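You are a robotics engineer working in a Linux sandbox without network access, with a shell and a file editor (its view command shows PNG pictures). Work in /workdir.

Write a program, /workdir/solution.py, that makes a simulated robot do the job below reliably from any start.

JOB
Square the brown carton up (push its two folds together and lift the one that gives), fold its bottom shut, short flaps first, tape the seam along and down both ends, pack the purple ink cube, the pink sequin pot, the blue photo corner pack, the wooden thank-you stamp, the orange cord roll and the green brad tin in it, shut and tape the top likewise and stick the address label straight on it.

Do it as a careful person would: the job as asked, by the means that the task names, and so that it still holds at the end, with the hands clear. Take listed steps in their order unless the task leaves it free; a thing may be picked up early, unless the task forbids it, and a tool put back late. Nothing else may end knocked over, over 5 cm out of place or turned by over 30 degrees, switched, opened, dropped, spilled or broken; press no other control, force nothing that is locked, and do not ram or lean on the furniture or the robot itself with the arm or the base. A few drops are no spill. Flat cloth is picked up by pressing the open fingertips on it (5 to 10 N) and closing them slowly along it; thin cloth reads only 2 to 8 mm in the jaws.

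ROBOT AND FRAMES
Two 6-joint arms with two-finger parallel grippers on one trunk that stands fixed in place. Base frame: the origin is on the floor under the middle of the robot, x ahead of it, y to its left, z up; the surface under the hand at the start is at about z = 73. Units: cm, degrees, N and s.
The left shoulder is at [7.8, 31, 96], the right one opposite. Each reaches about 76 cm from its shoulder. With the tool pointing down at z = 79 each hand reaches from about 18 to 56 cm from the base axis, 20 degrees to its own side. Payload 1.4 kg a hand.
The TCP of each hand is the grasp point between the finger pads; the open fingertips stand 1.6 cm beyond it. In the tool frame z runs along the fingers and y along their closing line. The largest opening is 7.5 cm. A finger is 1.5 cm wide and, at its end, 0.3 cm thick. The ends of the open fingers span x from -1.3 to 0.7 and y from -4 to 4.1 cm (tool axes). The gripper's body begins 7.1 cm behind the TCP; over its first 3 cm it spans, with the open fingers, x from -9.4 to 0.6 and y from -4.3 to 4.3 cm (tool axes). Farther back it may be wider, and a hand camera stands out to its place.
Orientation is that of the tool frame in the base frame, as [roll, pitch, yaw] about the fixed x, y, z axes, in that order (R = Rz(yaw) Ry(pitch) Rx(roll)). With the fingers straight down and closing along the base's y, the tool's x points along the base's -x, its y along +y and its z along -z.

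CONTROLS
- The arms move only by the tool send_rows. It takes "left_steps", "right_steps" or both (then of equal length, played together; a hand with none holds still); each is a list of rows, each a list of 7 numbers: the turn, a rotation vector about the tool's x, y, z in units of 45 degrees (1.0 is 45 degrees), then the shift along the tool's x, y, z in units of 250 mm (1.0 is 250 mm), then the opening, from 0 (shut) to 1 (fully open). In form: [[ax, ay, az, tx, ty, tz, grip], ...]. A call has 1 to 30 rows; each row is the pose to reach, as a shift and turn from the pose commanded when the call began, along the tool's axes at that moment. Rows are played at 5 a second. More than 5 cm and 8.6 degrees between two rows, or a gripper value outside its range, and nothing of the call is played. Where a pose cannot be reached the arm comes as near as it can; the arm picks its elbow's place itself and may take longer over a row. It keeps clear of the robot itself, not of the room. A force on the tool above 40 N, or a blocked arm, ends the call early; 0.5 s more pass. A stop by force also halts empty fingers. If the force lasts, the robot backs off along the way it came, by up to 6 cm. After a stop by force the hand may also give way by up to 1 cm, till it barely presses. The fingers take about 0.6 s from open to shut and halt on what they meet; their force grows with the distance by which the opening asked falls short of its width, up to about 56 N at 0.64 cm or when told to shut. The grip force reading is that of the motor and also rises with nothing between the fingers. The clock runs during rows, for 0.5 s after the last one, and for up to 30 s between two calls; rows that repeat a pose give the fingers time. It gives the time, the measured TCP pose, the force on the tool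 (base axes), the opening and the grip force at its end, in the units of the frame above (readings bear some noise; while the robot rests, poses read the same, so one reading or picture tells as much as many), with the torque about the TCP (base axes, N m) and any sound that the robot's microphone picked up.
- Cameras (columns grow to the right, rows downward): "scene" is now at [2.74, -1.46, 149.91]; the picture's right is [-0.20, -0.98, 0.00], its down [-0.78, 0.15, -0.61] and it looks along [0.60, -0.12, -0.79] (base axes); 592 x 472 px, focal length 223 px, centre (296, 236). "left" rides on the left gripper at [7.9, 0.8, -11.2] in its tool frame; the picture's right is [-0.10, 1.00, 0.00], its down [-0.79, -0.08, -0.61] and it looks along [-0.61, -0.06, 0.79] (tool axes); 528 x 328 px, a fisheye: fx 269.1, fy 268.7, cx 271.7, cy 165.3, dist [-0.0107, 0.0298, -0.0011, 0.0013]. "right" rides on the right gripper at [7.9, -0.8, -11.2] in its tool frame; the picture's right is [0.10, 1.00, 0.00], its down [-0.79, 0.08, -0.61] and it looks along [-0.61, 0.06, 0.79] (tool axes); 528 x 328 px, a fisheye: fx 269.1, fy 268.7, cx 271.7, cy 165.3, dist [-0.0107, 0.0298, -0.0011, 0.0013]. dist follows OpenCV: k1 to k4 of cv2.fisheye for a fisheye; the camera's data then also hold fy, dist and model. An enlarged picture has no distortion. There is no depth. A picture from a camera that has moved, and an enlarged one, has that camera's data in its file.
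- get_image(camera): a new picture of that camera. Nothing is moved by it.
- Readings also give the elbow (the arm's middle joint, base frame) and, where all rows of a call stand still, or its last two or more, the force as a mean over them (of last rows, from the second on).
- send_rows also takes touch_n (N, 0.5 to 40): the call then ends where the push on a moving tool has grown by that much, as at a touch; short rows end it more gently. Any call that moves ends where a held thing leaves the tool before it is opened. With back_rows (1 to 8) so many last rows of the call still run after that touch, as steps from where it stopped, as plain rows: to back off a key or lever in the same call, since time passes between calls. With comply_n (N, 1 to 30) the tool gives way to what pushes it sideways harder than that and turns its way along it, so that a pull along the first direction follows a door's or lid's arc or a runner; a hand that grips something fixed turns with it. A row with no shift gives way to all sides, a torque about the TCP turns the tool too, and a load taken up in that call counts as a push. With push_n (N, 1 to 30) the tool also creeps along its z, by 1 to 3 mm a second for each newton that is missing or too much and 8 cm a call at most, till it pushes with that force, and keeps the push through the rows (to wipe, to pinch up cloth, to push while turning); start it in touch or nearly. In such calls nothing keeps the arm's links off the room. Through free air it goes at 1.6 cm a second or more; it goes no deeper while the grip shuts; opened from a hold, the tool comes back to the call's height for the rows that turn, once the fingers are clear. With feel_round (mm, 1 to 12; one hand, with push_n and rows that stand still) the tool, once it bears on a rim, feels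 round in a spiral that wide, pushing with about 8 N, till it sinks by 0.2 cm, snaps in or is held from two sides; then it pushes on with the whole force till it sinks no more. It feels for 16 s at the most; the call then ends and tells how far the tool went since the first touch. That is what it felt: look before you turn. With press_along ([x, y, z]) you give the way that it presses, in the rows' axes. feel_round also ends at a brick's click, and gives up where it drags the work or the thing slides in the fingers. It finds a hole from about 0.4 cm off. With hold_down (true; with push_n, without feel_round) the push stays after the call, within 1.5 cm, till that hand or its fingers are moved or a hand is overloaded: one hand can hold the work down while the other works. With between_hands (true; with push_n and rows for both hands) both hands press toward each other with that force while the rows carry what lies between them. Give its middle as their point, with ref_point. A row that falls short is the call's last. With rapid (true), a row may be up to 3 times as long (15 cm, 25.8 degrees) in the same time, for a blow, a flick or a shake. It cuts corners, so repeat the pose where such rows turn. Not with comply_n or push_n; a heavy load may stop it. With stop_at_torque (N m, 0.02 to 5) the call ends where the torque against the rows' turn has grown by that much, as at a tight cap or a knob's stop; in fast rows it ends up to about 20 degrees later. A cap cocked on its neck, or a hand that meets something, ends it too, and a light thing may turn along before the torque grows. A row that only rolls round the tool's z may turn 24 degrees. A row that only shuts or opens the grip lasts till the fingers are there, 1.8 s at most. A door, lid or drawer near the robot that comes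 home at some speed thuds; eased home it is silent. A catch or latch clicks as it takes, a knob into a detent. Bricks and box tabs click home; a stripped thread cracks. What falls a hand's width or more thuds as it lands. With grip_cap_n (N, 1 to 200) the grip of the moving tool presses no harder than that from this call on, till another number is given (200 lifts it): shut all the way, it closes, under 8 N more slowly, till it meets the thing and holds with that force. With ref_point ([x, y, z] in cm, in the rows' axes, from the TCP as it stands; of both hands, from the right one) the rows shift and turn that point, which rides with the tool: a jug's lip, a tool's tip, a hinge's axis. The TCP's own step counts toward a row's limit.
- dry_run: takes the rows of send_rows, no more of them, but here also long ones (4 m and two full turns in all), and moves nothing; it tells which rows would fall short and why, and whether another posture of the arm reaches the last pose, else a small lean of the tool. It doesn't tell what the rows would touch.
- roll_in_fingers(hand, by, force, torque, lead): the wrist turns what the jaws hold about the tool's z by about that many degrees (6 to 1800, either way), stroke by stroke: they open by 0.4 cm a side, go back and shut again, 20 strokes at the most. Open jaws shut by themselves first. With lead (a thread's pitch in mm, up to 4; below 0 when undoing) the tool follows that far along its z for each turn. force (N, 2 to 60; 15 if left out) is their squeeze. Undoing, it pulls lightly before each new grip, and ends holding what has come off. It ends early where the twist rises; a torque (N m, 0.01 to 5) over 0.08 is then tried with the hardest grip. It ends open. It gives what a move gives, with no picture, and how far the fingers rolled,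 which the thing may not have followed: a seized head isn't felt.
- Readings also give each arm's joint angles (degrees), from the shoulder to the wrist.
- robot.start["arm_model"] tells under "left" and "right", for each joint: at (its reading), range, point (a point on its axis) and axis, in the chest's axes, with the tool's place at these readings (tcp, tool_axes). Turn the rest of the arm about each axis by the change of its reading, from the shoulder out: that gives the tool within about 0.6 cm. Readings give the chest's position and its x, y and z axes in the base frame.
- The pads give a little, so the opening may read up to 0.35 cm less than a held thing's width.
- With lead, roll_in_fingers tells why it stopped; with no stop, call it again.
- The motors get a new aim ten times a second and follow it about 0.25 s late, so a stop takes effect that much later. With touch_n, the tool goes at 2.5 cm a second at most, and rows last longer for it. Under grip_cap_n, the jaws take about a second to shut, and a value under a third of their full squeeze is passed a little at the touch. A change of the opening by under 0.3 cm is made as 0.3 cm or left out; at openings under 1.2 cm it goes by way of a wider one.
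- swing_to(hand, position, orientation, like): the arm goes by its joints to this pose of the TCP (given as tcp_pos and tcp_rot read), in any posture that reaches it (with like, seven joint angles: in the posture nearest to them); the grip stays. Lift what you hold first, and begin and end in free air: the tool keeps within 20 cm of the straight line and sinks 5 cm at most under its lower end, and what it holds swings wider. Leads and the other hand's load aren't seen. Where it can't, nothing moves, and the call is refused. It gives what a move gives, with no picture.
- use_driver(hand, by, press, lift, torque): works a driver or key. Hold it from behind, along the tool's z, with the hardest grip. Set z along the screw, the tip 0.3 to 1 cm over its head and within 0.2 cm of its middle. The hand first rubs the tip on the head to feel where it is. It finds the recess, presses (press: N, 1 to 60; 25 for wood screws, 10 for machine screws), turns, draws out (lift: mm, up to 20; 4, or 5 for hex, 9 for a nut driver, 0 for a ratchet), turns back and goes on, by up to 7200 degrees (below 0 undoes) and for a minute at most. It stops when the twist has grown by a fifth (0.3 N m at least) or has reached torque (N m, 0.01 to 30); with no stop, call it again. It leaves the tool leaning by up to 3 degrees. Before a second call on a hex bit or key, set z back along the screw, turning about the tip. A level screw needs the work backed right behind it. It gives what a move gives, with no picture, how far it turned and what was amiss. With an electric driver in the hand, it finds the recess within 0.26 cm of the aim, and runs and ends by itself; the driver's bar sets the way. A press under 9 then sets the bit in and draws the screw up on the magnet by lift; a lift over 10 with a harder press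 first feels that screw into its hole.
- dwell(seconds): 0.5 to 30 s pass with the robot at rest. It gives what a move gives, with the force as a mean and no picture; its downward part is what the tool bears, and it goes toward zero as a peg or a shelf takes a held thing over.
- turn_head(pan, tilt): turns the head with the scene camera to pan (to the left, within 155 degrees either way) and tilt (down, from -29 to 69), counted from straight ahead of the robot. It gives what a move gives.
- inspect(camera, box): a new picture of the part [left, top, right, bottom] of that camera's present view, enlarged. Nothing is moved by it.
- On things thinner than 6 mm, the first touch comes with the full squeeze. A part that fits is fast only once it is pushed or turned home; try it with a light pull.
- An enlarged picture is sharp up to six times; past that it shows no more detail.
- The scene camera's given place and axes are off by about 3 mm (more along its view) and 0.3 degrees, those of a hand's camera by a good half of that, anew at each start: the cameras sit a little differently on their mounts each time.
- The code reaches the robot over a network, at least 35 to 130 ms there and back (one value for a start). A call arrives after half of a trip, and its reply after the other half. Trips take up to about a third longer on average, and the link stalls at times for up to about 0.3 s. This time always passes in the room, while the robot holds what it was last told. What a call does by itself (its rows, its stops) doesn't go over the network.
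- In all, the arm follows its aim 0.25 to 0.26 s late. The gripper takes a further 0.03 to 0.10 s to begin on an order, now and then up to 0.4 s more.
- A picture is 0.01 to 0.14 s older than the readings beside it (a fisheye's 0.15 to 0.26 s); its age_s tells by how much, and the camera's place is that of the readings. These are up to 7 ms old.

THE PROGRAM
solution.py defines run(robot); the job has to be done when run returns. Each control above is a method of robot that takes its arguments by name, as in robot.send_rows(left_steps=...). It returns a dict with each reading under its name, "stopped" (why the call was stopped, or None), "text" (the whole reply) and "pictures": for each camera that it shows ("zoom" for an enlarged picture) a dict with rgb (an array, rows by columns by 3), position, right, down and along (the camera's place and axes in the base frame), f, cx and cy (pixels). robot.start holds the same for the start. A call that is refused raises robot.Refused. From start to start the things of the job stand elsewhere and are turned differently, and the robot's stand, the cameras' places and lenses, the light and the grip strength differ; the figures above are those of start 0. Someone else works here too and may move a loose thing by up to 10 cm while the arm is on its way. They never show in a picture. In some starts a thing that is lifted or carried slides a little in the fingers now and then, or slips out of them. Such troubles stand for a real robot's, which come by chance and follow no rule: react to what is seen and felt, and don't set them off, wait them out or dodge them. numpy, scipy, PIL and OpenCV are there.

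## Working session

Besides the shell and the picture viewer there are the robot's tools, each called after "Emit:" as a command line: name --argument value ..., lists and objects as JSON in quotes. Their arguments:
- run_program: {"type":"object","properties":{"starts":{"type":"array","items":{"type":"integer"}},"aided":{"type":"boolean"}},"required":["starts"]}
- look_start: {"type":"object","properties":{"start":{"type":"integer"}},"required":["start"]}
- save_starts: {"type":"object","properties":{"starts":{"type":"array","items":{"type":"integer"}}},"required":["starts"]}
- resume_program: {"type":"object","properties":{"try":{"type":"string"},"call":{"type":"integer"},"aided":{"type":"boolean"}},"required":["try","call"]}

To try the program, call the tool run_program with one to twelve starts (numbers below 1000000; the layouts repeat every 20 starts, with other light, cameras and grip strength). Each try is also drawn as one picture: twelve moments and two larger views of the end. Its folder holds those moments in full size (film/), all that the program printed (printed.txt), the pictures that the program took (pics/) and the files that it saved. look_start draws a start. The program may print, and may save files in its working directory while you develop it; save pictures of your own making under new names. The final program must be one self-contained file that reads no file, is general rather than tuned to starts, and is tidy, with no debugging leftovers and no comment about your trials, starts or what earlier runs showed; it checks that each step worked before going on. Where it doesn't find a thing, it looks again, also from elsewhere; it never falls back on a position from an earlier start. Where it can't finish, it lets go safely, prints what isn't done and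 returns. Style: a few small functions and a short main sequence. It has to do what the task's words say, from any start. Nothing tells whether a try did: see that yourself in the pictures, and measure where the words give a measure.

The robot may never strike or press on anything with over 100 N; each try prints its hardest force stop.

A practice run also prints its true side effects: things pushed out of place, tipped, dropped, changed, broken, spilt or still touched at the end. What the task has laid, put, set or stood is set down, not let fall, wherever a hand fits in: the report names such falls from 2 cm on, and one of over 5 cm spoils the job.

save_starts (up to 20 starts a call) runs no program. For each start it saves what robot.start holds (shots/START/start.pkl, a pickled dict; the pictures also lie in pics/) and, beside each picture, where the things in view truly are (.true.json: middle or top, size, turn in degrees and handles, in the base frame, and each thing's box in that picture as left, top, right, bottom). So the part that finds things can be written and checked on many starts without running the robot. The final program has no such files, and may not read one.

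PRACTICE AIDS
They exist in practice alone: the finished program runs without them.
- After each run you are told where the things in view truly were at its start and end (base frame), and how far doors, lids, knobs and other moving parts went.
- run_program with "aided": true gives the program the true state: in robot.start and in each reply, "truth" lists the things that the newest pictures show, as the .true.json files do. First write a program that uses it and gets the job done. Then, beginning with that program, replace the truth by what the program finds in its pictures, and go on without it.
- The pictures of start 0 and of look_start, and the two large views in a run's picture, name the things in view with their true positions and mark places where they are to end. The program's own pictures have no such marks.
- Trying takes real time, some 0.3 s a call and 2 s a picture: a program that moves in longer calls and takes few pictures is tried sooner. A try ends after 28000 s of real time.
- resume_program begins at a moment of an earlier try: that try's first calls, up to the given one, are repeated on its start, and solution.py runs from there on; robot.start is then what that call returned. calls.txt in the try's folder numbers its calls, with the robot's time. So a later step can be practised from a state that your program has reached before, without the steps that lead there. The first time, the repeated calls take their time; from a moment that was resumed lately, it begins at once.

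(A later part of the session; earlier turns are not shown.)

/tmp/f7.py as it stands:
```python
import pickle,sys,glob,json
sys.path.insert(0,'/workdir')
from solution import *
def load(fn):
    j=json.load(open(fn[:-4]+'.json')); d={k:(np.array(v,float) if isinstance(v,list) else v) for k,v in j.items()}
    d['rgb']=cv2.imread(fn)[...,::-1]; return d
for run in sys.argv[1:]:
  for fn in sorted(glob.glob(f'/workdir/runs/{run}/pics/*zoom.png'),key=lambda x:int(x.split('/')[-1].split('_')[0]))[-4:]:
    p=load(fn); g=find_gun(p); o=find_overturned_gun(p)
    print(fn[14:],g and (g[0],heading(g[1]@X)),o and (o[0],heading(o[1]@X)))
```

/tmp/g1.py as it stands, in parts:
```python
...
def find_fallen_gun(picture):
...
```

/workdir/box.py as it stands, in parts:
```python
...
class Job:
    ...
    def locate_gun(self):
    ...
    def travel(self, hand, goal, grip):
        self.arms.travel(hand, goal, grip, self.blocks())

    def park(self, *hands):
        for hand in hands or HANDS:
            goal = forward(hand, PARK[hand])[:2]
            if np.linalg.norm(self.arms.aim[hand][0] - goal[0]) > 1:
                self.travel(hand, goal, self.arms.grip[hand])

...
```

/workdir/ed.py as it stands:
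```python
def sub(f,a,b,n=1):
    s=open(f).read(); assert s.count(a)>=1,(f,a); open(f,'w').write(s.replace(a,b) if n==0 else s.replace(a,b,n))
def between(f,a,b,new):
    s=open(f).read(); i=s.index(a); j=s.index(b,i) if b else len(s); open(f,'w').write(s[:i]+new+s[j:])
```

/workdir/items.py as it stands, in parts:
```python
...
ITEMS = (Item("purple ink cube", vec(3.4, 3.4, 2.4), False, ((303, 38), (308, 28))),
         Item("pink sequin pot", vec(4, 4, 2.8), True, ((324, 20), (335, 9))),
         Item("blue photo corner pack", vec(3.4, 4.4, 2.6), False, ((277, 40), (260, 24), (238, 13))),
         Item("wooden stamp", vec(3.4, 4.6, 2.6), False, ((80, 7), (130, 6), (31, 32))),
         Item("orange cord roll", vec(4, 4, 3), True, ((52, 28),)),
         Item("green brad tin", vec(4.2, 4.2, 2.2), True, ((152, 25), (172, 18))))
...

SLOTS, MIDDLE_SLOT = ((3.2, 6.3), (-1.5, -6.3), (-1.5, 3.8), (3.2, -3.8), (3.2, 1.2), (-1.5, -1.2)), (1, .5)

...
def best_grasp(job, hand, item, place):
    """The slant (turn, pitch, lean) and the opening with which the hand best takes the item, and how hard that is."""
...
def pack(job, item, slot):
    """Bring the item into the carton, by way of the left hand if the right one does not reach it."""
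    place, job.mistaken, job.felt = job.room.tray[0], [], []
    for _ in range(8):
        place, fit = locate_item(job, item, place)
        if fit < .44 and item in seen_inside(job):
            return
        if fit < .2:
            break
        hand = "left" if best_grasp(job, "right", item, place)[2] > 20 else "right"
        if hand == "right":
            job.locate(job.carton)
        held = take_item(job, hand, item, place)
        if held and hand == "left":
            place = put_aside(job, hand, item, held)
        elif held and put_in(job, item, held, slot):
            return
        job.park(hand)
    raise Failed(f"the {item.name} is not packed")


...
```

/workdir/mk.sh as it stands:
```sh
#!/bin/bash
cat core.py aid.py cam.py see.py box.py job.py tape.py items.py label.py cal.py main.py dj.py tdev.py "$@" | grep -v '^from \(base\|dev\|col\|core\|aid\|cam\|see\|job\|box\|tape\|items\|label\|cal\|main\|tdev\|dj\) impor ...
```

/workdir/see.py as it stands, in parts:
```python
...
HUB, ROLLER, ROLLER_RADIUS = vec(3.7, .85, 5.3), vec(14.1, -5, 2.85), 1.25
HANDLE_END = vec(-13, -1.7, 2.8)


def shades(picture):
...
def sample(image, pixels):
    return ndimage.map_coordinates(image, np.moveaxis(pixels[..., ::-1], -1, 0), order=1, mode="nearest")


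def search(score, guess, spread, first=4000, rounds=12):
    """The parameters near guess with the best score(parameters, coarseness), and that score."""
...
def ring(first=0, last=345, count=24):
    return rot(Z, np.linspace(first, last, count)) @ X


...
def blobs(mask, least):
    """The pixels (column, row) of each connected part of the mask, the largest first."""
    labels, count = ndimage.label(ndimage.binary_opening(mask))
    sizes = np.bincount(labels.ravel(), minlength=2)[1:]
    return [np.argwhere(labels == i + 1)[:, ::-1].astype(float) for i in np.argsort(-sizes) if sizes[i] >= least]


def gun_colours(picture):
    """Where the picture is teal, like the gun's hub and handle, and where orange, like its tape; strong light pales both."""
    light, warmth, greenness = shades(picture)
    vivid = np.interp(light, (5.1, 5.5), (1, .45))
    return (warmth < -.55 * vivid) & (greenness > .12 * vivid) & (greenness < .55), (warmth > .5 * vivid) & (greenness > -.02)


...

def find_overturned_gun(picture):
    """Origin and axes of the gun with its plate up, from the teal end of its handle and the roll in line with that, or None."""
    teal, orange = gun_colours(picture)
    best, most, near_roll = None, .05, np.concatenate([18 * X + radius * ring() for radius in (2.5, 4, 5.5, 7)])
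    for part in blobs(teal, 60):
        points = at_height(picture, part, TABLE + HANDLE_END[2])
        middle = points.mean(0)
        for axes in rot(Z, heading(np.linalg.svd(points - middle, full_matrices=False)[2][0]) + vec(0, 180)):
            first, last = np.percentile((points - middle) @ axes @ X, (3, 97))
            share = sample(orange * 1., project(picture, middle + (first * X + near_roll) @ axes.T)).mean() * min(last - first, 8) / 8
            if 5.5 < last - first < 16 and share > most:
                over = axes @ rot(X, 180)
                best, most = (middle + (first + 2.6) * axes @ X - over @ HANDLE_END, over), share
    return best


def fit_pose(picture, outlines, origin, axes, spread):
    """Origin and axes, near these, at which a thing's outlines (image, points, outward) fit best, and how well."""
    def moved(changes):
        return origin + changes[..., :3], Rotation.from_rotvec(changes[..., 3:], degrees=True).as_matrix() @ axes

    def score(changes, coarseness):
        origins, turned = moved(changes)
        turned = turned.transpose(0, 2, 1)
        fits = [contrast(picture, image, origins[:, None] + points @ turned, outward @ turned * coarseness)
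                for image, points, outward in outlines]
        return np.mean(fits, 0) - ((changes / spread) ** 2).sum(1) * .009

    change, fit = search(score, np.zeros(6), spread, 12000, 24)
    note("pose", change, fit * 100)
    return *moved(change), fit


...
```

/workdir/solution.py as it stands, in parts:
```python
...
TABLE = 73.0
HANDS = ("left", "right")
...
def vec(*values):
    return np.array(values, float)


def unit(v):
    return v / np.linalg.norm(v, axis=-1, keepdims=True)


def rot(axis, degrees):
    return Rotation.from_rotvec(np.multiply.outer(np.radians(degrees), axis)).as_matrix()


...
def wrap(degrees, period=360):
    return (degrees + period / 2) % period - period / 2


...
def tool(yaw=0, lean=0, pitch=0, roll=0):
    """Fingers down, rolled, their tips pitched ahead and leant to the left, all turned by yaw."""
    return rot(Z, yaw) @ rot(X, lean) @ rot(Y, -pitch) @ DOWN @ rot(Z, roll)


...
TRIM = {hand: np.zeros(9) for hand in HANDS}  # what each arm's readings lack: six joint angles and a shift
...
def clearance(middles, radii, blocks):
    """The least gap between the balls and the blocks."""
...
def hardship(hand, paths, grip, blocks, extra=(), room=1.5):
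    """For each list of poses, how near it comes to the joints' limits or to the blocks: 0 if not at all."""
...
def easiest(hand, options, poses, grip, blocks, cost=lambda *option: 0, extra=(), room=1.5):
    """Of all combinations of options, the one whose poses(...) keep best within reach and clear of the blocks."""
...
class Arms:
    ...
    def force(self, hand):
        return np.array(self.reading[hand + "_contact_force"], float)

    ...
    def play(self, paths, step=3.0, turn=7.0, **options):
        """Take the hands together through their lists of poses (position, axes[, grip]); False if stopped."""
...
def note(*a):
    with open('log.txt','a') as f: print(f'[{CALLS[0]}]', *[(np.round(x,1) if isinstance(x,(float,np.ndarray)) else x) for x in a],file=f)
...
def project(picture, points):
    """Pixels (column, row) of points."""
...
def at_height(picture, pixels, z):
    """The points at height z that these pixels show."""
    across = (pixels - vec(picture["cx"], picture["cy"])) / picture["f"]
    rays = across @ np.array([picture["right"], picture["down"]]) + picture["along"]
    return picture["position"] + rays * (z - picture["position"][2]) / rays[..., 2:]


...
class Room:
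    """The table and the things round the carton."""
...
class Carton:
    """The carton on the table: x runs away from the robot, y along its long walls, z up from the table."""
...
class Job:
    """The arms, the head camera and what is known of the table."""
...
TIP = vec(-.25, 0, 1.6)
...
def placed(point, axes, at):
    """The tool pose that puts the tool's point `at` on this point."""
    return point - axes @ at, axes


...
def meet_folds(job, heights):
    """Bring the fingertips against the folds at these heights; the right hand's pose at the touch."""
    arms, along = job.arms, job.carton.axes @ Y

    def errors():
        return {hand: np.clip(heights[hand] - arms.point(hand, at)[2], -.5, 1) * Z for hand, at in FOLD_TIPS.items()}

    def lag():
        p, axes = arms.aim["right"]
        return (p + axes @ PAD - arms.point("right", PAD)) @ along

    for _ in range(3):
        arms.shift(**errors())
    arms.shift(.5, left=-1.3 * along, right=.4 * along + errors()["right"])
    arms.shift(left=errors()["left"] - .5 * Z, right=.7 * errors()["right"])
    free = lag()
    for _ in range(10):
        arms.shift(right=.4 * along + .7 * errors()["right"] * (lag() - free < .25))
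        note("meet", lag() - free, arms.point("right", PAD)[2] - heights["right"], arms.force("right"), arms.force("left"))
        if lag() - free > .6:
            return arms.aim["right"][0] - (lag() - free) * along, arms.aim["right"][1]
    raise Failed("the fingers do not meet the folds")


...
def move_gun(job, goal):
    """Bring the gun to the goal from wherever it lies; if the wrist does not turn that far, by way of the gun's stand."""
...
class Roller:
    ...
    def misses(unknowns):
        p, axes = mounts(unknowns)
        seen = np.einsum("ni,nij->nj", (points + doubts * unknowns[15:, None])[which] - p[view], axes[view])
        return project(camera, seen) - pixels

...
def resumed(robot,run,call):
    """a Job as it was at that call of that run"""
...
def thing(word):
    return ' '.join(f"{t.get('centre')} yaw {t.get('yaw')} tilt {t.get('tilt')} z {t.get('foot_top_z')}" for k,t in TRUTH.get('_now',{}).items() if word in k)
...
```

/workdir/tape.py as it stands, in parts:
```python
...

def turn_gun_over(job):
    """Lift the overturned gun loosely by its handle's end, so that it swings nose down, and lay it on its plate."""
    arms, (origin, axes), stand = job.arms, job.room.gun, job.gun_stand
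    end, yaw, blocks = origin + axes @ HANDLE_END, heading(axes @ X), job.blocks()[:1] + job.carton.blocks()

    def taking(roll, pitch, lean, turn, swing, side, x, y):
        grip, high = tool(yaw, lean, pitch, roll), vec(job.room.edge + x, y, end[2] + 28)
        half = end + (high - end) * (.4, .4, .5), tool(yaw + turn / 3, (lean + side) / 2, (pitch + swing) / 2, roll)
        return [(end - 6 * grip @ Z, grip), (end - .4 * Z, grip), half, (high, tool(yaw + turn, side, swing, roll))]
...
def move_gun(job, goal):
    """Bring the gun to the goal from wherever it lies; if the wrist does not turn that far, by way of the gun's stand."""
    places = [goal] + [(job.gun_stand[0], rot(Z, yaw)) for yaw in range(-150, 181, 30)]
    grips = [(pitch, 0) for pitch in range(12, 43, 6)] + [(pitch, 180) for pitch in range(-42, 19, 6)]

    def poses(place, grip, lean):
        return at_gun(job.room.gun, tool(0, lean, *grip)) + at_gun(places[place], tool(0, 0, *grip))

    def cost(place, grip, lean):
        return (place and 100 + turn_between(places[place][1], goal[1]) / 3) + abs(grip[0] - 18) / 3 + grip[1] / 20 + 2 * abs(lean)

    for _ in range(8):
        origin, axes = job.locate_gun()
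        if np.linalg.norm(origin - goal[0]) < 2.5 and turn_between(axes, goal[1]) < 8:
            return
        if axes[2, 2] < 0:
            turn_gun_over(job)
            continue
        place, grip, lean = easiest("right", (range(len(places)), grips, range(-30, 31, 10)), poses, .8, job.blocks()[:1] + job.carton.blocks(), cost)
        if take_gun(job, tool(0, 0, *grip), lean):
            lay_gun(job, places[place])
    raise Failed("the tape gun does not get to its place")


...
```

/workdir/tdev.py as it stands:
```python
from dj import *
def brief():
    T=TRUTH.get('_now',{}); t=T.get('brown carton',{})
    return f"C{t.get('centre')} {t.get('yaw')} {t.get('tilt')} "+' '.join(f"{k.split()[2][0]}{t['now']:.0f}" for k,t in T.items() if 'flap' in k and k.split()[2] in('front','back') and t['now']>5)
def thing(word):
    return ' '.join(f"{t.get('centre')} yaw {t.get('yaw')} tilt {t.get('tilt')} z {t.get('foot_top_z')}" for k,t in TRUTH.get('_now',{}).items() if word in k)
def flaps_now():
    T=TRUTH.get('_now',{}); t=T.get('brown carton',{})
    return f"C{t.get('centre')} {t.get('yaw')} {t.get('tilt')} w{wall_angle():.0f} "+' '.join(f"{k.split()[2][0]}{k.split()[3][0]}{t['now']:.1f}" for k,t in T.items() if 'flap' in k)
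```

View /tmp/a.png

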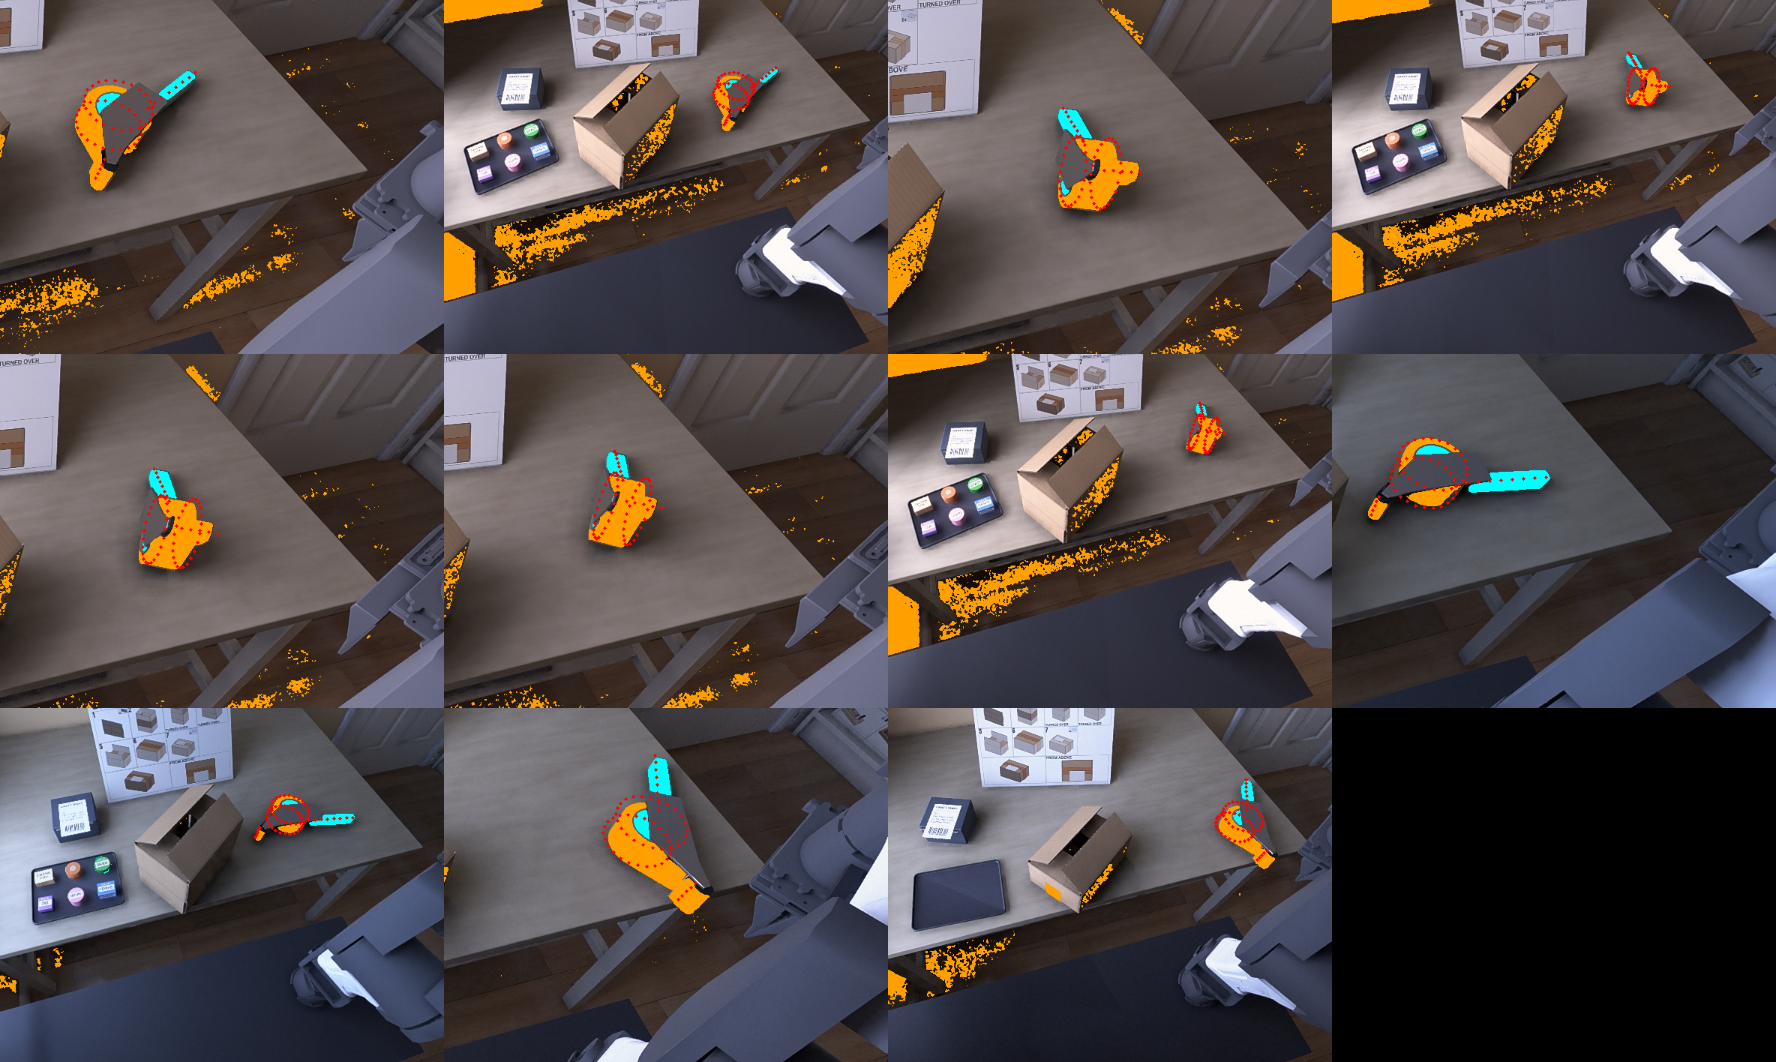

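```bash
cd /workdir; cat > /tmp/e2.py <<'E'
import sys; sys.path.insert(0,'/workdir')
from ed import *
sub('see.py','HANDLE_END = vec(-13, -1.7, 2.8)\n','''HANDLE_END = vec(-13, -1.7, 2.8)
GUN_RESTS = (np.eye(3), 0), (rot(X, 180), 5.6), (rot(Y, -19) @ rot(X, -90), 4.8), (rot(Y, -6.5) @ rot(X, 90), 4.6)  # axes and height
''')
between('see.py','def find_overturned_gun','def fit_pose','''def find_fallen_gun(picture):
    """Origin and axes of the gun on any of its sides, such that its teal and orange parts cover those of the picture, or None."""
    masks, eye, best, most = gun_colours(picture), picture["position"], None, .72
    outlines = ([(x, -1.7, 0) for x in range(-15, -2, 2)] + list(HUB + 2 * ring(0, 300, 6)),
                list(HUB + 4.2 * ring(0, 337.5, 16)) + list(np.linspace((8, 2, 0), ROLLER, 5)))
    parts = [np.array([(x, y, z) for x, y, _ in outline for z in levels]) for outline, levels in zip(outlines, ((2.1, 3.7), (1.4, 2.9, 4.3)))]

    def score(poses, coarseness):
        origins, turns = np.column_stack([poses[:, :2], np.full(len(poses), TABLE + height)]), rest.T @ rot(Z, -poses[:, 2])
        total = 0
        for mask, shown, part in zip(masks, rays, parts):
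            sights = origins[:, None] + part @ turns - eye
            off = np.sqrt(np.maximum((sights ** 2).sum(-1, keepdims=True) - (sights @ shown.T) ** 2, 0)).min(1)
            total += np.exp(-np.maximum(off - 1.2, 0) / (3 * coarseness)).mean(1) + sample(mask * 1., project(picture, sights + eye)).mean(1) / 2
        return total / 3

    for blob, (rest, height) in itertools.product(blobs(masks[0], 60)[:3], GUN_RESTS):
        middle = at_height(picture, blob.mean(0), TABLE + 3)
        near = [at_height(picture, np.concatenate([blob, *blobs(mask, 30)]), TABLE + 3) for mask in masks]
        near = [points[np.linalg.norm(points - middle, axis=1) < 28] for points in near]
        rays = [unit(points[::len(points) // 50 + 1] - eye) for points in near]
        (x, y, yaw), fit = search(score, vec(*middle[:2], 0), (14, 14, 180), 3000)
        note("fallen", height, x, y, yaw, fit * 100)
        if fit > most:
            best, most = (vec(x, y, TABLE + height), rot(Z, yaw) @ rest), fit
    return best


''')
sub('see.py','np.concatenate([blob, *blobs(mask, 30)])','np.concatenate([blob[:1], *blobs(mask, 30)])')
sub('box.py','find_overturned_gun','find_fallen_gun')
sub('tape.py','def turn_gun_over','''def tip_gun_over(job):
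    """Push the gun that stands on its edge over onto its plate, or the other way if there is no room."""
    origin, axes = job.room.gun
    rim, blocks = origin + axes @ vec(*HUB[:2], 2.85) + 2.5 * Z, job.blocks()

    def poses(side, *slant):
        return [placed(rim + far * side * axes @ Z + z * Z, tool(*slant), TIP) for far, z in ((-6.5, 5), (-6.5, 0), (3.5, 0), (1, 7))]

    def cost(side, yaw, lean, pitch):
        landing = rim + 8 * side * axes @ Z - 4 * Z
        lack = max(0, job.room.edge + 4 - landing[0], -clearance(landing[None], 5.5, [job.room.card, *job.carton.blocks()]))
        return hardship("right", [poses(side, yaw, lean, pitch)[:2]], 0, blocks)[0] + 25 * side + 30 * lack + abs(lean) / 4 + pitch / 5

    path = poses(*easiest("right", ((-1, 1), range(-120, 61, 30), (-20, 0, 20), range(0, 61, 15)), poses, 0, blocks[:1] + job.carton.blocks(), cost))
    job.travel("right", path[0], 0)
    job.arms.play({"right": path[1:]}, 1, touch_n=20)
    note("tipped", job.arms.force("right"), thing("tape gun"))
    job.park("right")


def turn_gun_over''')
sub('tape.py','''    for _ in range(8):
        origin, axes = job.locate_gun()''','''    for _ in range(10):
        origin, axes = job.locate_gun()''')
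sub('tape.py','''        if axes[2, 2] < 0:
            turn_gun_over(job)
            continue
''','''        if axes[2, 2] < .5:
            (turn_gun_over if axes[2, 2] < -.5 else tip_gun_over)(job)
            continue
''')
sub('items.py','''    place, job.mistaken, job.felt = job.room.tray[0], [], []
''','''    place, job.mistaken, job.felt, misses = job.room.tray[0], [], [], dict.fromkeys(HANDS, 0)
''')
sub('items.py','''        hand = "left" if best_grasp(job, "right", item, place)[2] > 20 else "right"
''','''        hand = min(HANDS, key=lambda hand: max(best_grasp(job, hand, item, place)[2], 20 * (hand == "left")) + 15 * misses[hand])
''')
sub('items.py','''        if held and hand == "left":''','''        misses[hand] += not held
        if held and hand == "left":''')
E
python3 /tmp/e2.py; ./mk.sh t4.py; sed -i 's/find_overturned_gun/find_fallen_gun/' /tmp/f7.py; python3 /tmp/f7.py 112_start99 111_start70 109_start44 2>&1 | grep -v fallen | cut -c1-200; sed -n 300,312p runs/112_start99/calls.txt | cut -c1-150; cat t7.py | head -20
python3 - <<'E'
import pickle,sys,glob
from solution import *
for d in sorted(glob.glob('runs/112_*')):
    F=sorted(glob.glob(d+'/inside*.pkl'))
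    if not F: continue
    pic,name,mid,T=pickle.load(open(F[-1],'rb')); t=T['brown carton']; A=rot(Z,wrap(t['yaw']+90,180)); o=vec(*t['centre'])+A@rot(Y,270)@[0,0,7.65]
    print(d[-2:],*[((vec(*v['centre'])-o*(1,1,0)-TABLE*Z)@A).round(1) for i in ITEMS for k,v in T.items() if i.name.split()[0] in k and 'goal' not in k])
E
```

```text
112_start99/pics/381_zoom.png None (array([ 60.01, -62.76,  77.8 ]), np.float64(147.19237905579007))
112_start99/pics/382_zoom.png None (array([ 59.74, -62.46,  77.8 ]), np.float64(146.89378827126393))
112_start99/pics/383_zoom.png None (array([ 60.  , -62.79,  77.8 ]), np.float64(147.191835352918))
112_start99/pics/384_zoom.png None (array([ 59.73, -62.31,  77.8 ]), np.float64(147.27719641664547))
111_start70/pics/336_zoom.png None (array([ 48.19, -55.63,  78.6 ]), np.float64(79.48184547305483))
111_start70/pics/337_zoom.png None (array([ 48.31, -55.44,  78.6 ]), np.float64(79.15707919387808))
111_start70/pics/338_zoom.png None (array([ 48.2 , -55.48,  78.6 ]), np.float64(79.83843605572955))
111_start70/pics/339_zoom.png None (array([ 48.29, -55.41,  78.6 ]), np.float64(78.8487700358251))
109_start44/pics/712_zoom.png None (array([ 45.71, -71.8 ,  78.6 ]), np.float64(147.5037953370251))
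109_start44/pics/713_zoom.png None (array([ 45.82, -71.84,  78.6 ]), np.float64(146.90019318973827))
109_start44/pics/714_zoom.png None (array([ 45.81, -72.07,  78.6 ]), np.float64(147.63438109281242))
109_start44/pics/715_zoom.png None (array([ 45.9 , -72.01,  78.6 ]), np.float64(147.54249219498467))
300 651.8 s send_rows
301 656.0 s send_rows
302 658.0 s send_rows
303 659.6 s send_rows
304 661.3 s send_rows
305 666.8 s send_rows
306 666.9 s inspect
307 667.0 s inspect
308 667.1 s inspect
309 674.4 s send_rows
310 675.2 s send_rows
311 676.0 s send_rows
312 676.9 s send_rows
from tdev import *
import traceback
def inhand(job,tag):
    T=TRUTH.get('_now',{}); a=job.arms; p,R=a.pose('right')
    if 'teal tape gun' not in T: return note(tag,'unseen',a.opening('right'),a.reading['right_grip_force'])
    o,G=true_gun(T['teal tape gun'],R@job.gun_grip.T)
    note(tag,'grip at',(p-o)@G,'turn',Rotation.from_matrix(G.T@R@job.gun_grip.T).as_rotvec(degrees=True),'open',a.opening('right'),'gf',a.reading['right_grip_force'],'t',a.reading['time_s'])
def run(robot):
    job=Job(robot); watch(job); job.look_round(); a=job.arms
    TRIM.update(pickle.load(open(f'/workdir/runs/101_start{start_no()}/aims.pkl','rb'))[200][3]); a.aim={h:a.pose(h) for h in HANDS}
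    try:
        move_gun(job,gun_stand(job)); stand=job.room.gun
        for i in range(7):
            take_gun(job,WORKING_GRIP); inhand(job,'lifted')
            c=job.taping_place(BOTTOM_UP)
            job.travel('right',gun_pose(c,-14.5,3,FIRST_TILT),0); inhand(job,'there')
            if a.holds('right'):
                a.call('dwell',seconds=10); inhand(job,'waited')
            job.travel('right',(lambda q:(q[0]+8*Z,q[1]))(at_gun(job.room.gun,job.gun_grip)[1]),0); inhand(job,'back')
            lay_gun(job); note('lies',thing('tape gun'))
68 [4.7 5.9 1.9] [-1.5 -7.7  2.1] [-0.9  3.5  2. ] [ 4.2 -4.3  2. ] [4.4 0.4 1.9] [-1.1 -1.4  1.5]
70 [4.8 6.4 1.9] [-1.4 -7.9  2.2] [-1.3  4.3  2.1] [ 4.4 -3.6  2. ] [4.5 1.  1.9] [-0.7 -2.2  1.7]
81 [4.8 5.8 1.9] [-1.3 -6.9  2.1] [-1.1  3.8  2. ] [ 3.9 -4.2  2. ] [3.8 0.5 1.9] [-1.5 -1.1  1.5]
82 [4.7 7.5 1.9] [-1.5 -7.   2.1] [-1.6  3.3  2. ] [ 4.1 -4.4  2. ] [4.1 1.1 1.9] [-1.3 -1.2  2.5]
83 [5.4 6.7 1.9] [-1.2 -7.6  2.2] [-1.2  3.6  2. ] [ 4.6 -4.7  2. ] [4.5 0.7 1.9] [-0.9 -1.   1.5]
85 [4.9 6.7 1.9] [-1.1 -6.7  2.2] [-1.2  3.6  2. ] [ 4.7 -4.2  2. ] [4.4 0.3 1.9] [-0.9 -1.5  1.5]
86 [5.1 6.3 1.9] [-1.7 -6.6  2.1] [-1.5  3.9  2. ] [ 4.1 -3.6  2. ] [4.3 1.9 2.1] [-1.2 -1.3  1.5]
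88 [5.1 6.4 1.9] [-1.1 -7.6  2.1] [-0.9  4.1  2. ] [ 4.5 -4.1  2. ] [4.2 0.7 1.9] [-0.9 -2.4  1.7]
90 [4.8 6.4 1.9] [-1.5 -8.1  2.2] [-1.1  4.4  2. ] [ 5.  -4.4  2. ] [4.3 1.  1.9] [-1.  -1.9  1.6]
96 [4.8 6.  1.9] [-1.2 -8.5  2.1] [-1.3  3.5  2. ] [ 4.1 -4.7  2. ] [4.2 0.1 1.9] [-1.4 -1.1  1.5]
```

```bash
cd /workdir; sed -i 's/(3.2, 1.2), (-1.5, -1.2))/(3.2, 1.7), (-1.5, -1.6))/' items.py; cat > r1.py <<'E'
from tdev import *
import traceback
def run(robot):
    job=resumed(robot,'112',305)
    try:
        move_gun(job, job.gun_stand); note('done',thing('tape gun'))
    except Exception as e:
        note(traceback.format_exc()); print('CRASH',repr(e))
E
./mk.sh r1.py; python3 - <<'E'
import pickle
A=pickle.load(open('/workdir/runs/112_start99/aims.pkl','rb')); print([k for k in A if 298<k<312])
import solution as s
from solution import *
# plan the push offline
aim,grip,blob,trim=A[305]; TRIM.update(trim); c,room,load,rest=pickle.loads(blob)
job=Job.__new__(Job); job.__dict__.update(rest); job.room=Room.__new__(Room); job.room.__dict__=room; job.carton=Carton(*c)
class Ar:
    def play(self,p,*a,**k): print(p['right'][0][0],p['right'][1][0])
    def force(self,h): return 0
job.arms=Ar(); job.travel=lambda *a:None; job.park=lambda *a:None
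s.note=lambda *a:print(*a)
for yaw in range(-180,180,45):
  for k in (2,3):
    job.room.gun=vec(56,-62,TABLE+GUN_RESTS[k][1]),rot(Z,yaw)@GUN_RESTS[k][0]; tip_gun_over(job)
E
```

```text
[299, 300, 301, 302, 303, 304, 305, 306, 307, 308, 309, 310, 311]Traceback (most recent call last):
  File "<stdin>", line 15, in <module>
  File "/workdir/solution.py", line 1267, in tip_gun_over
    path = poses(*easiest("right", ((-1, 1), range(-120, 61, 30), (-20, 0, 20), range(0, 61, 15)), poses, 0, blocks[:1] + job.carton.blocks(), cost))
                  ~~~~~~~^^^^^^^^^^^^^^^^^^^^^^^^^^^^^^^^^^^^^^^^^^^^^^^^^^^^^^^^^^^^^^^^^^^^^^^^^^^^^^^^^^^^^^^^^^^^^^^^^^^^^^^^^^^^^^^^^^^^^^^^^^^
  File "/workdir/solution.py", line 180, in easiest
    note("easiest", hand, options[best], "margin", LAST["margin"][best].round(), "gap", LAST["gap"][best].round(1))
                                                   ~~~~~~~~~~~~~~^^^^^^
IndexError: index 74 is out of bounds for axis 0 with size 1
```

```bash
cd /workdir; python3 - <<'E'
from ed import *
sub('core.py','LAST["margin"][best].round(), "gap", LAST["gap"][best].round(1))','LAST["margin"][best % len(LAST["gap"])].round(), "gap", LAST["gap"][best % len(LAST["gap"])].round(1), "score", float(scores[best]), float(cost(*options[best])))')
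E
./mk.sh r1.py; python3 - <<'E'
import pickle,time
A=pickle.load(open('/workdir/runs/112_start99/aims.pkl','rb'))
import solution as s
from solution import *
aim,grip,blob,trim=A[305]; TRIM.update(trim); c,room,load,rest=pickle.loads(blob)
job=Job.__new__(Job); job.__dict__.update(rest); job.room=Room.__new__(Room); job.room.__dict__=room; job.carton=Carton(*c)
class Ar:
    def play(self,p,*a,**k): pass
    def force(self,h): return 0
job.arms=Ar(); job.travel=lambda *a:None; job.park=lambda *a:None
s.note=lambda *a:a[0]=='easiest' and print(a[2],np.round(a[-2:]),end=' | ')
t=time.time()
for xy in ((56,-62),(45,-70),(42,-50)):
 for yaw in range(-180,180,60):
  for k in (2,3):
    job.room.gun=vec(*xy,TABLE+GUN_RESTS[k][1]),rot(Z,yaw)@GUN_RESTS[k][0]; tip_gun_over(job)
  print()
print(time.time()-t, job.room.edge)
E
```

```text
(-1, 0, 20, 60) [0. 4.] | (-1, -120, 20, 0) [  0. -20.] | 
(1, -60, 0, 45) [ 0. 34.] | (-1, 60, -20, 0) [  0. -20.] | 
(-1, -60, 0, 60) [  0. -13.] | (-1, -60, 0, 45) [  0. -16.] | 
(-1, -60, 0, 45) [  0. -16.] | (-1, 0, 0, 60) [  0. -13.] | 
(-1, -120, 20, 0) [  0. -20.] | (1, -30, 0, 45) [ 0. 34.] | 
(-1, -120, 20, 0) [  0. -20.] | (-1, -60, 0, 45) [  0. -16.] | 
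(-1, 0, -20, 30) [ 0. 13.] | (-1, -60, 0, 15) [  1. -22.] | 
(1, -90, 0, 45) [ 0. 34.] | (-1, -120, 20, 0) [  0. -20.] | 
(-1, -60, 0, 45) [  0. -16.] | (-1, -60, 0, 30) [  0. -19.] | 
(-1, -120, 20, 0) [  0. -20.] | (-1, 0, -20, 60) [ 0. -8.] | 
(-1, -120, 20, 0) [  0. -20.] | (-1, -90, 0, 60) [ 0. 18.] | 
(-1, -60, 0, 15) [  0. -22.] | (1, -120, 20, 0) [ 0. 30.] | 
(-1, -120, 0, 0) [ 0. 52.] | (-1, -120, 0, 0) [ 0. 46.] | 
(1, 30, 0, 0) [ 0. 25.] | (-1, -120, 0, 0) [  0. -25.] | 
(-1, -30, 0, 15) [ 0. 19.] | (-1, -120, 0, 0) [  0. -25.] | 
(-1, -90, 20, 0) [  0. -20.] | (-1, -90, 0, 15) [  0. -22.] | 
(-1, -120, 0, 0) [  0. -25.] | (-1, -90, 0, 15) [ 0. 22.] | 
(-1, -120, 0, 0) [  0. -25.] | (1, -120, 0, 0) [ 0. 25.] | 
6.791293382644653 36.8
```

Emit:
resume_program --try "112_start99" --call 305 --aided true

```text
start 99: the program ran to its end; ended at 807 s after 42 calls; force stops 0; side effects: none; picture: runs/113_start99/film.png
truly, at the start (base frame, cm): brown carton middle [53.8, -13.7, 73.2], turned -104.0 degrees; purple ink cube middle [46.7, 20.4, 74.6], turned -82.0 degrees; brown carton inside top [49.5, -12.6, 80.8], turned -104.0 degrees; pink sequin pot middle [48.2, 12.9, 74.8], turned -77.0 degrees; blue photo corner pack middle [49.8, 5.5, 74.7], turned -81.0 degrees; wooden thank-you stamp middle [54.1, 21.9, 74.7], turned -76.0 degrees; orange cord roll middle [55.7, 14.5, 74.9], turned -80.0 degrees; green brad tin middle [57.2, 7.0, 74.5], turned -75.0 degrees; address label middle [69.3, 8.6, 80.5], turned -103.0 degrees; brown carton back bottom flap middle [41.4, -26.0, 74.1], turned to 0.0 degrees (shut 90.0, open 0.0); brown carton front bottom flap middle [45.2, -11.5, 73.2], turned to 0.0 degrees (shut 90.0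, open 0.0); brown carton left bottom flap middle [46.4, -8.2, 73.8], turned to 0.0 degrees (shut 90.0, open 0.0); window handle middle [49.4, 47.9, 110.7], turned to 0.0 degrees (shut 0.0, open 90.0); brown carton right bottom flap middle [40.9, -29.5, 73.4], turned to -0.0 degrees (shut 90.0, open 0.0); brown carton back wall middle [50.0, -28.3, 74.1], turned to 178.0 degrees (shut 90.0, open 0.0); brown carton left wall middle [54.7, -10.3, 73.8], turned to 2.0 degrees (shut 90.0, open 0.0)
truly, at the end (base frame, cm): brown carton middle [40.5, -21.9, 85.6], turned -54.0 degrees; purple ink cube middle [46.7, 20.4, 74.6], turned -82.0 degrees; brown carton inside top [46.7, -17.4, 90.1], turned -54.0 degrees; pink sequin pot middle [48.2, 12.9, 74.8], turned -77.0 degrees; blue photo corner pack middle [49.8, 5.5, 74.7], turned -81.0 degrees; wooden thank-you stamp middle [54.1, 21.9, 74.7], turned -76.0 degrees; orange cord roll middle [55.7, 14.5, 74.9], turned -80.0 degrees; green brad tin middle [57.2, 7.0, 74.5], turned -75.0 degrees; address label middle [69.3, 8.6, 80.5], turned -103.0 degrees; window handle middle [49.4, 47.9, 110.7], turned to 0.0 degrees (shut 0.0, open 90.0); brown carton front bottom flap middle [43.0, -20.1, 93.0], turned to 53.3 degrees (shut 90.0, open 0.0)
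truly, parts that move: brown carton back bottom flap turns from 90 (shut) to 0 (open) degrees: 0 at the start, -12.8 to 90.3 on the way, 53.3 at the end; brown carton front bottom flap turns from 90 (shut) to 0 (open) degrees: 0 at the start, 0 to 90.3 on the way, 53.3 at the end; brown carton left bottom flap turns from 90 (shut) to 0 (open) degrees: 0 at the start, 0 to 143.6 on the way, 88.8 at the end; window handle turns from 0 (shut) to 90 (open) degrees: 0 at the start, 0 to 0 on the way, 0 at the end; brown carton right bottom flap turns from 90 (shut) to 0 (open) degrees: -0 at the start, -0 to 147 on the way, 89 at the end; brown carton back wall turns from 90 (shut) to 0 (open) degrees: 178 at the start, 45 to 178 on the way, 92.6 at the end; brown carton left wall turns from 90 (shut) to 0 (open) degrees: 2 at the start, 2 to 135 on the way, 87.4 at the end; brown carton back top flap turns from 90 (shut) to 0 (open) degrees: 0 at the start, -0.9 to 2 on the way, 1.3 at the end
CRASH Failed('the right hand does not reach there')
```

```bash
cd /workdir; cut -c1-220 runs/113_start99/log.txt | tail -60
```

```text
[322] tipped [ 2.  -1.1 -0.6] [67.7, -50.8, 77.9] yaw 106.0 tilt 90 z [66.6, 89.3]
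[326] fallen 0 69.9 -53.3 89.2 78.4
[326] fallen 5.6 69.7 -53.5 111.8 76.8
[326] fallen 4.8 71.0 -51.0 105.9 87.2
[326] fallen 4.6 66.3 -51.3 105.5 77.8
[326] fallen 0 69.4 -53.3 92.6 71.6
[326] fallen 5.6 70.3 -54.2 108.0 70.2
[326] fallen 4.8 70.0 -50.4 107.6 78.1
[326] fallen 4.6 66.3 -51.3 105.7 71.2
[326] easiest right (-1, 0, 0, 45) margin -191.0 gap 1.6 score 0.9 80.5
[328] tipped [ 3.8 -1.4  0. ] [72.8, -49.5, 77.9] yaw 88.0 tilt 90 z [66.6, 89.3]
[332] fallen 0 73.3 -52.5 65.5 84.2
[332] fallen 5.6 73.9 -52.5 93.8 79.2
[332] fallen 4.8 74.7 -49.9 89.8 90.7
[332] fallen 4.6 69.2 -49.9 94.6 79.9
[332] fallen 0 73.3 -52.5 65.9 78.3
[332] fallen 5.6 73.8 -52.5 88.8 73.5
[332] fallen 4.8 75.0 -50.4 90.6 84.2
[332] fallen 4.6 68.5 -49.8 101.3 74.1
[332] easiest right (-1, 0, 0, 60) margin -230.0 gap 4.1 score 0.0 211.1
[335] tipped [ 4.4 -2.   0. ] [76.6, -49.8, 78.3] yaw 76.0 tilt 55 z [67.1, 89.5]
[339] fallen 0 78.7 -52.9 55.8 83.2
[339] fallen 5.6 78.8 -53.1 81.7 76.3
[339] fallen 4.8 79.2 -51.4 82.2 87.4
[339] fallen 4.6 73.6 -50.9 92.6 77.4
[339] fallen 0 78.3 -52.5 59.5 86.9
[339] fallen 5.6 78.6 -53.0 82.5 79.8
[339] fallen 4.8 79.1 -51.1 82.4 91.5
[339] fallen 4.6 73.8 -50.6 92.9 80.9
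[339] easiest right (-1, -30, 20, 60) margin -282.0 gap 4.0 score 1041.9 85.1
[341] REACH right 16 25 [ 78.9 -46.9  81.2] [-12.  90.  14.  13.  97.  23.]
[342] STOPPED ['right hand out of reach, approached as far as the arm can: row 16 (row 16: the arm is stretched; short by 1.2 cm and 0.0 degrees)']
[342] tipped [-2.  -0.5  0.4] [81.1, -49.8, 77.7] yaw 88.0 tilt 38 z [68.2, 87.3]
[342] REACH right 0 37 [ 77.9 -46.9  81.7] [-13.  87.  19.  10.  97.  23.]
[347] fallen 0 83.3 -53.0 75.5 86.5
[347] fallen 5.6 83.3 -53.3 98.1 78.7
[347] fallen 4.8 83.7 -51.0 96.7 85.5
[347] fallen 4.6 78.5 -51.3 108.1 77.8
[347] fallen 0 83.3 -53.0 75.5 88.2
[347] fallen 5.6 83.4 -53.2 98.7 80.3
[347] fallen 4.8 83.4 -50.3 99.4 87.0
[347] fallen 4.6 78.7 -51.3 106.9 80.0
[347] easiest right (0, (-24, 180), -30) margin -162.0 gap 2.5 score 8654.6 83.0
[347] Traceback (most recent call last):
  File "solution.py", line 2136, in run
    move_gun(job, job.gun_stand); note('done',thing('tape gun'))
    ~~~~~~~~^^^^^^^^^^^^^^^^^^^^
  File "solution.py", line 1340, in move_gun
    if take_gun(job, tool(0, 0, *grip), lean):
       ~~~~~~~~^^^^^^^^^^^^^^^^^^^^^^^^^^^^^^
  File "solution.py", line 1223, in take_gun
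    job.travel("right", above, .8)
    ~~~~~~~~~~^^^^^^^^^^^^^^^^^^^^
  File "solution.py", line 792, in travel
    self.arms.travel(hand, goal, grip, self.blocks())
    ~~~~~~~~~~~~~~~~^^^^^^^^^^^^^^^^^^^^^^^^^^^^^^^^^
  File "solution.py", line 290, in travel
    raise Failed(f"the {hand} hand does not reach there")
<run_path>.Failed: the right hand does not reach there
```

View /workdir/runs/113_start99/film.png

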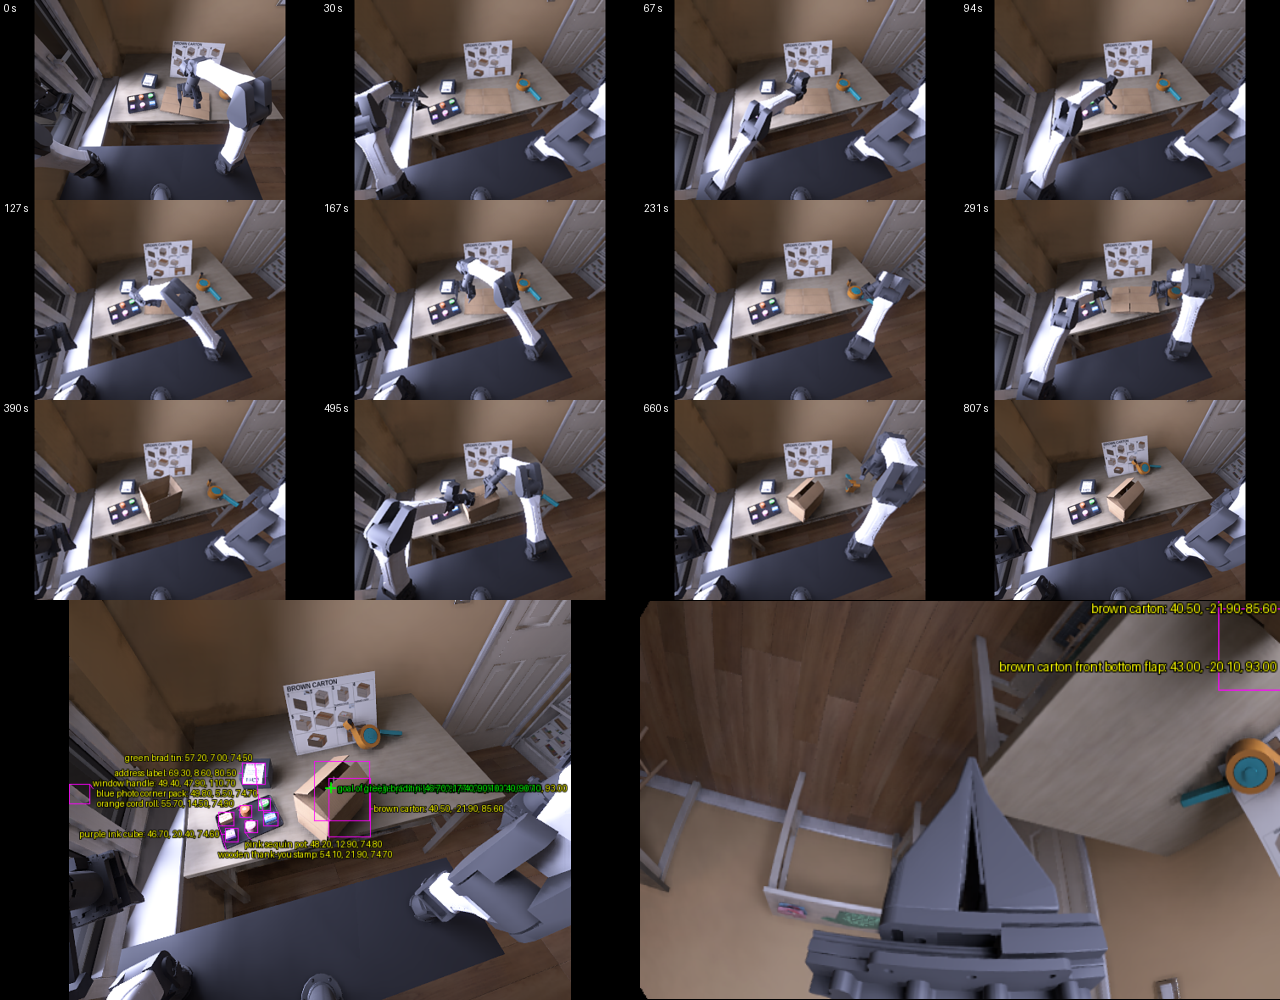

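```bash
cd /workdir; python3 - <<'E'
from ed import *
sub('tape.py','((-6.5, 5), (-6.5, 0), (3.5, 0), (1, 7))','((-6, 4), (-6, -3), (3.5, 3.2), (2, 7))')
sub('tape.py','lack = max(0, job.room.edge + 4 - landing[0], -clearance(landing[None], 5.5, [job.room.card, *job.carton.blocks()]))',
 'lack = max(0, job.room.edge + 4 - landing[0], landing[0] - 64, -clearance(landing[None], 5.5, [job.room.card, *job.carton.blocks()]))')
sub('tape.py','"""Push the gun that stands on its edge over onto its plate, or the other way if there is no room."""','"""With a rising push, tip the gun that stands on its edge onto its plate, or the other way if there is no room."""')
E
./mk.sh r1.py; head -12 runs/113_start99/log.txt | cut -c1-200
```

```text
[308] fallen 0 59.5 -64.4 160.6 77.3
[308] fallen 5.6 58.2 -62.4 170.8 77.4
[308] fallen 4.8 57.8 -58.9 158.4 85.5
[308] fallen 4.6 55.1 -64.2 156.2 78.6
[308] fallen 0 59.5 -64.5 159.4 71.6
[308] fallen 5.6 58.1 -62.5 171.3 71.0
[308] fallen 4.8 57.9 -59.0 159.1 79.5
[308] fallen 4.6 55.2 -64.3 156.7 72.4
[308] easiest right (-1, -120, 20, 0) margin -105.0 gap -2.6 score 0.0 -20.0
[310] tipped [ 0.9 -0.6 -0.5] [58.9, -56.4, 77.9] yaw 138.0 tilt 90 z [66.6, 89.3]
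[314] fallen 0 60.9 -60.6 136.0 78.8
[314] fallen 5.6 62.0 -58.9 147.1 80.6
```

Emit:
resume_program --try "112_start99" --call 305 --aided true

```text
start 99: the program ran to its end; ended at 854 s after 87 calls; force stops 0; side effects: none; picture: runs/114_start99/film.png
truly, at the start (base frame, cm): brown carton middle [53.8, -13.7, 73.2], turned -104.0 degrees; purple ink cube middle [46.7, 20.4, 74.6], turned -82.0 degrees; brown carton inside top [49.5, -12.6, 80.8], turned -104.0 degrees; pink sequin pot middle [48.2, 12.9, 74.8], turned -77.0 degrees; blue photo corner pack middle [49.8, 5.5, 74.7], turned -81.0 degrees; wooden thank-you stamp middle [54.1, 21.9, 74.7], turned -76.0 degrees; orange cord roll middle [55.7, 14.5, 74.9], turned -80.0 degrees; green brad tin middle [57.2, 7.0, 74.5], turned -75.0 degrees; address label middle [69.3, 8.6, 80.5], turned -103.0 degrees; brown carton back bottom flap middle [41.4, -26.0, 74.1], turned to 0.0 degrees (shut 90.0, open 0.0); brown carton front bottom flap middle [45.2, -11.5, 73.2], turned to 0.0 degrees (shut 90.0, open 0.0); brown carton left bottom flap middle [46.4, -8.2, 73.8], turned to 0.0 degrees (shut 90.0, open 0.0); window handle middle [49.4, 47.9, 110.7], turned to 0.0 degrees (shut 0.0, open 90.0); brown carton right bottom flap middle [40.9, -29.5, 73.4], turned to -0.0 degrees (shut 90.0, open 0.0); brown carton back wall middle [50.0, -28.3, 74.1], turned to 178.0 degrees (shut 90.0, open 0.0); brown carton left wall middle [54.7, -10.3, 73.8], turned to 2.0 degrees (shut 90.0, open 0.0)
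truly, at the end (base frame, cm): brown carton middle [40.5, -21.9, 85.6], turned -54.0 degrees; purple ink cube middle [46.7, 20.4, 74.6], turned -82.0 degrees; brown carton inside top [46.7, -17.4, 90.1], turned -54.0 degrees; pink sequin pot middle [48.2, 12.9, 74.8], turned -77.0 degrees; blue photo corner pack middle [49.8, 5.5, 74.7], turned -81.0 degrees; wooden thank-you stamp middle [54.1, 21.9, 74.7], turned -76.0 degrees; orange cord roll middle [55.7, 14.5, 74.9], turned -80.0 degrees; green brad tin middle [57.2, 7.0, 74.5], turned -75.0 degrees; address label middle [69.3, 8.6, 80.5], turned -103.0 degrees; window handle middle [49.4, 47.9, 110.7], turned to 0.0 degrees (shut 0.0, open 90.0); brown carton front bottom flap middle [43.0, -20.1, 93.0], turned to 53.3 degrees (shut 90.0, open 0.0)
truly, parts that move: brown carton back bottom flap turns from 90 (shut) to 0 (open) degrees: 0 at the start, 0 to 0 on the way, 0 at the end; brown carton front bottom flap turns from 90 (shut) to 0 (open) degrees: 0 at the start, 0 to 53.3 on the way, 53.3 at the end; brown carton left bottom flap turns from 90 (shut) to 0 (open) degrees: 0 at the start, 0 to 0 on the way, 0 at the end; window handle turns from 0 (shut) to 90 (open) degrees: 0 at the start, 0 to 0 on the way, 0 at the end; brown carton right bottom flap turns from 90 (shut) to 0 (open) degrees: -0 at the start, -0 to 89 on the way, 89 at the end; brown carton back wall turns from 90 (shut) to 0 (open) degrees: 178 at the start, 92.6 to 178 on the way, 92.6 at the end; brown carton left wall turns from 90 (shut) to 0 (open) degrees: 2 at the start, 2 to 2 on the way, 2 at the end; brown carton front top flap turns from 90 (shut) to 0 (open) degrees: 0.4 at the start, 0.4 to 0.4 on the way, 0.4 at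 the end
CRASH Failed('the tape gun does not get to its place')
```

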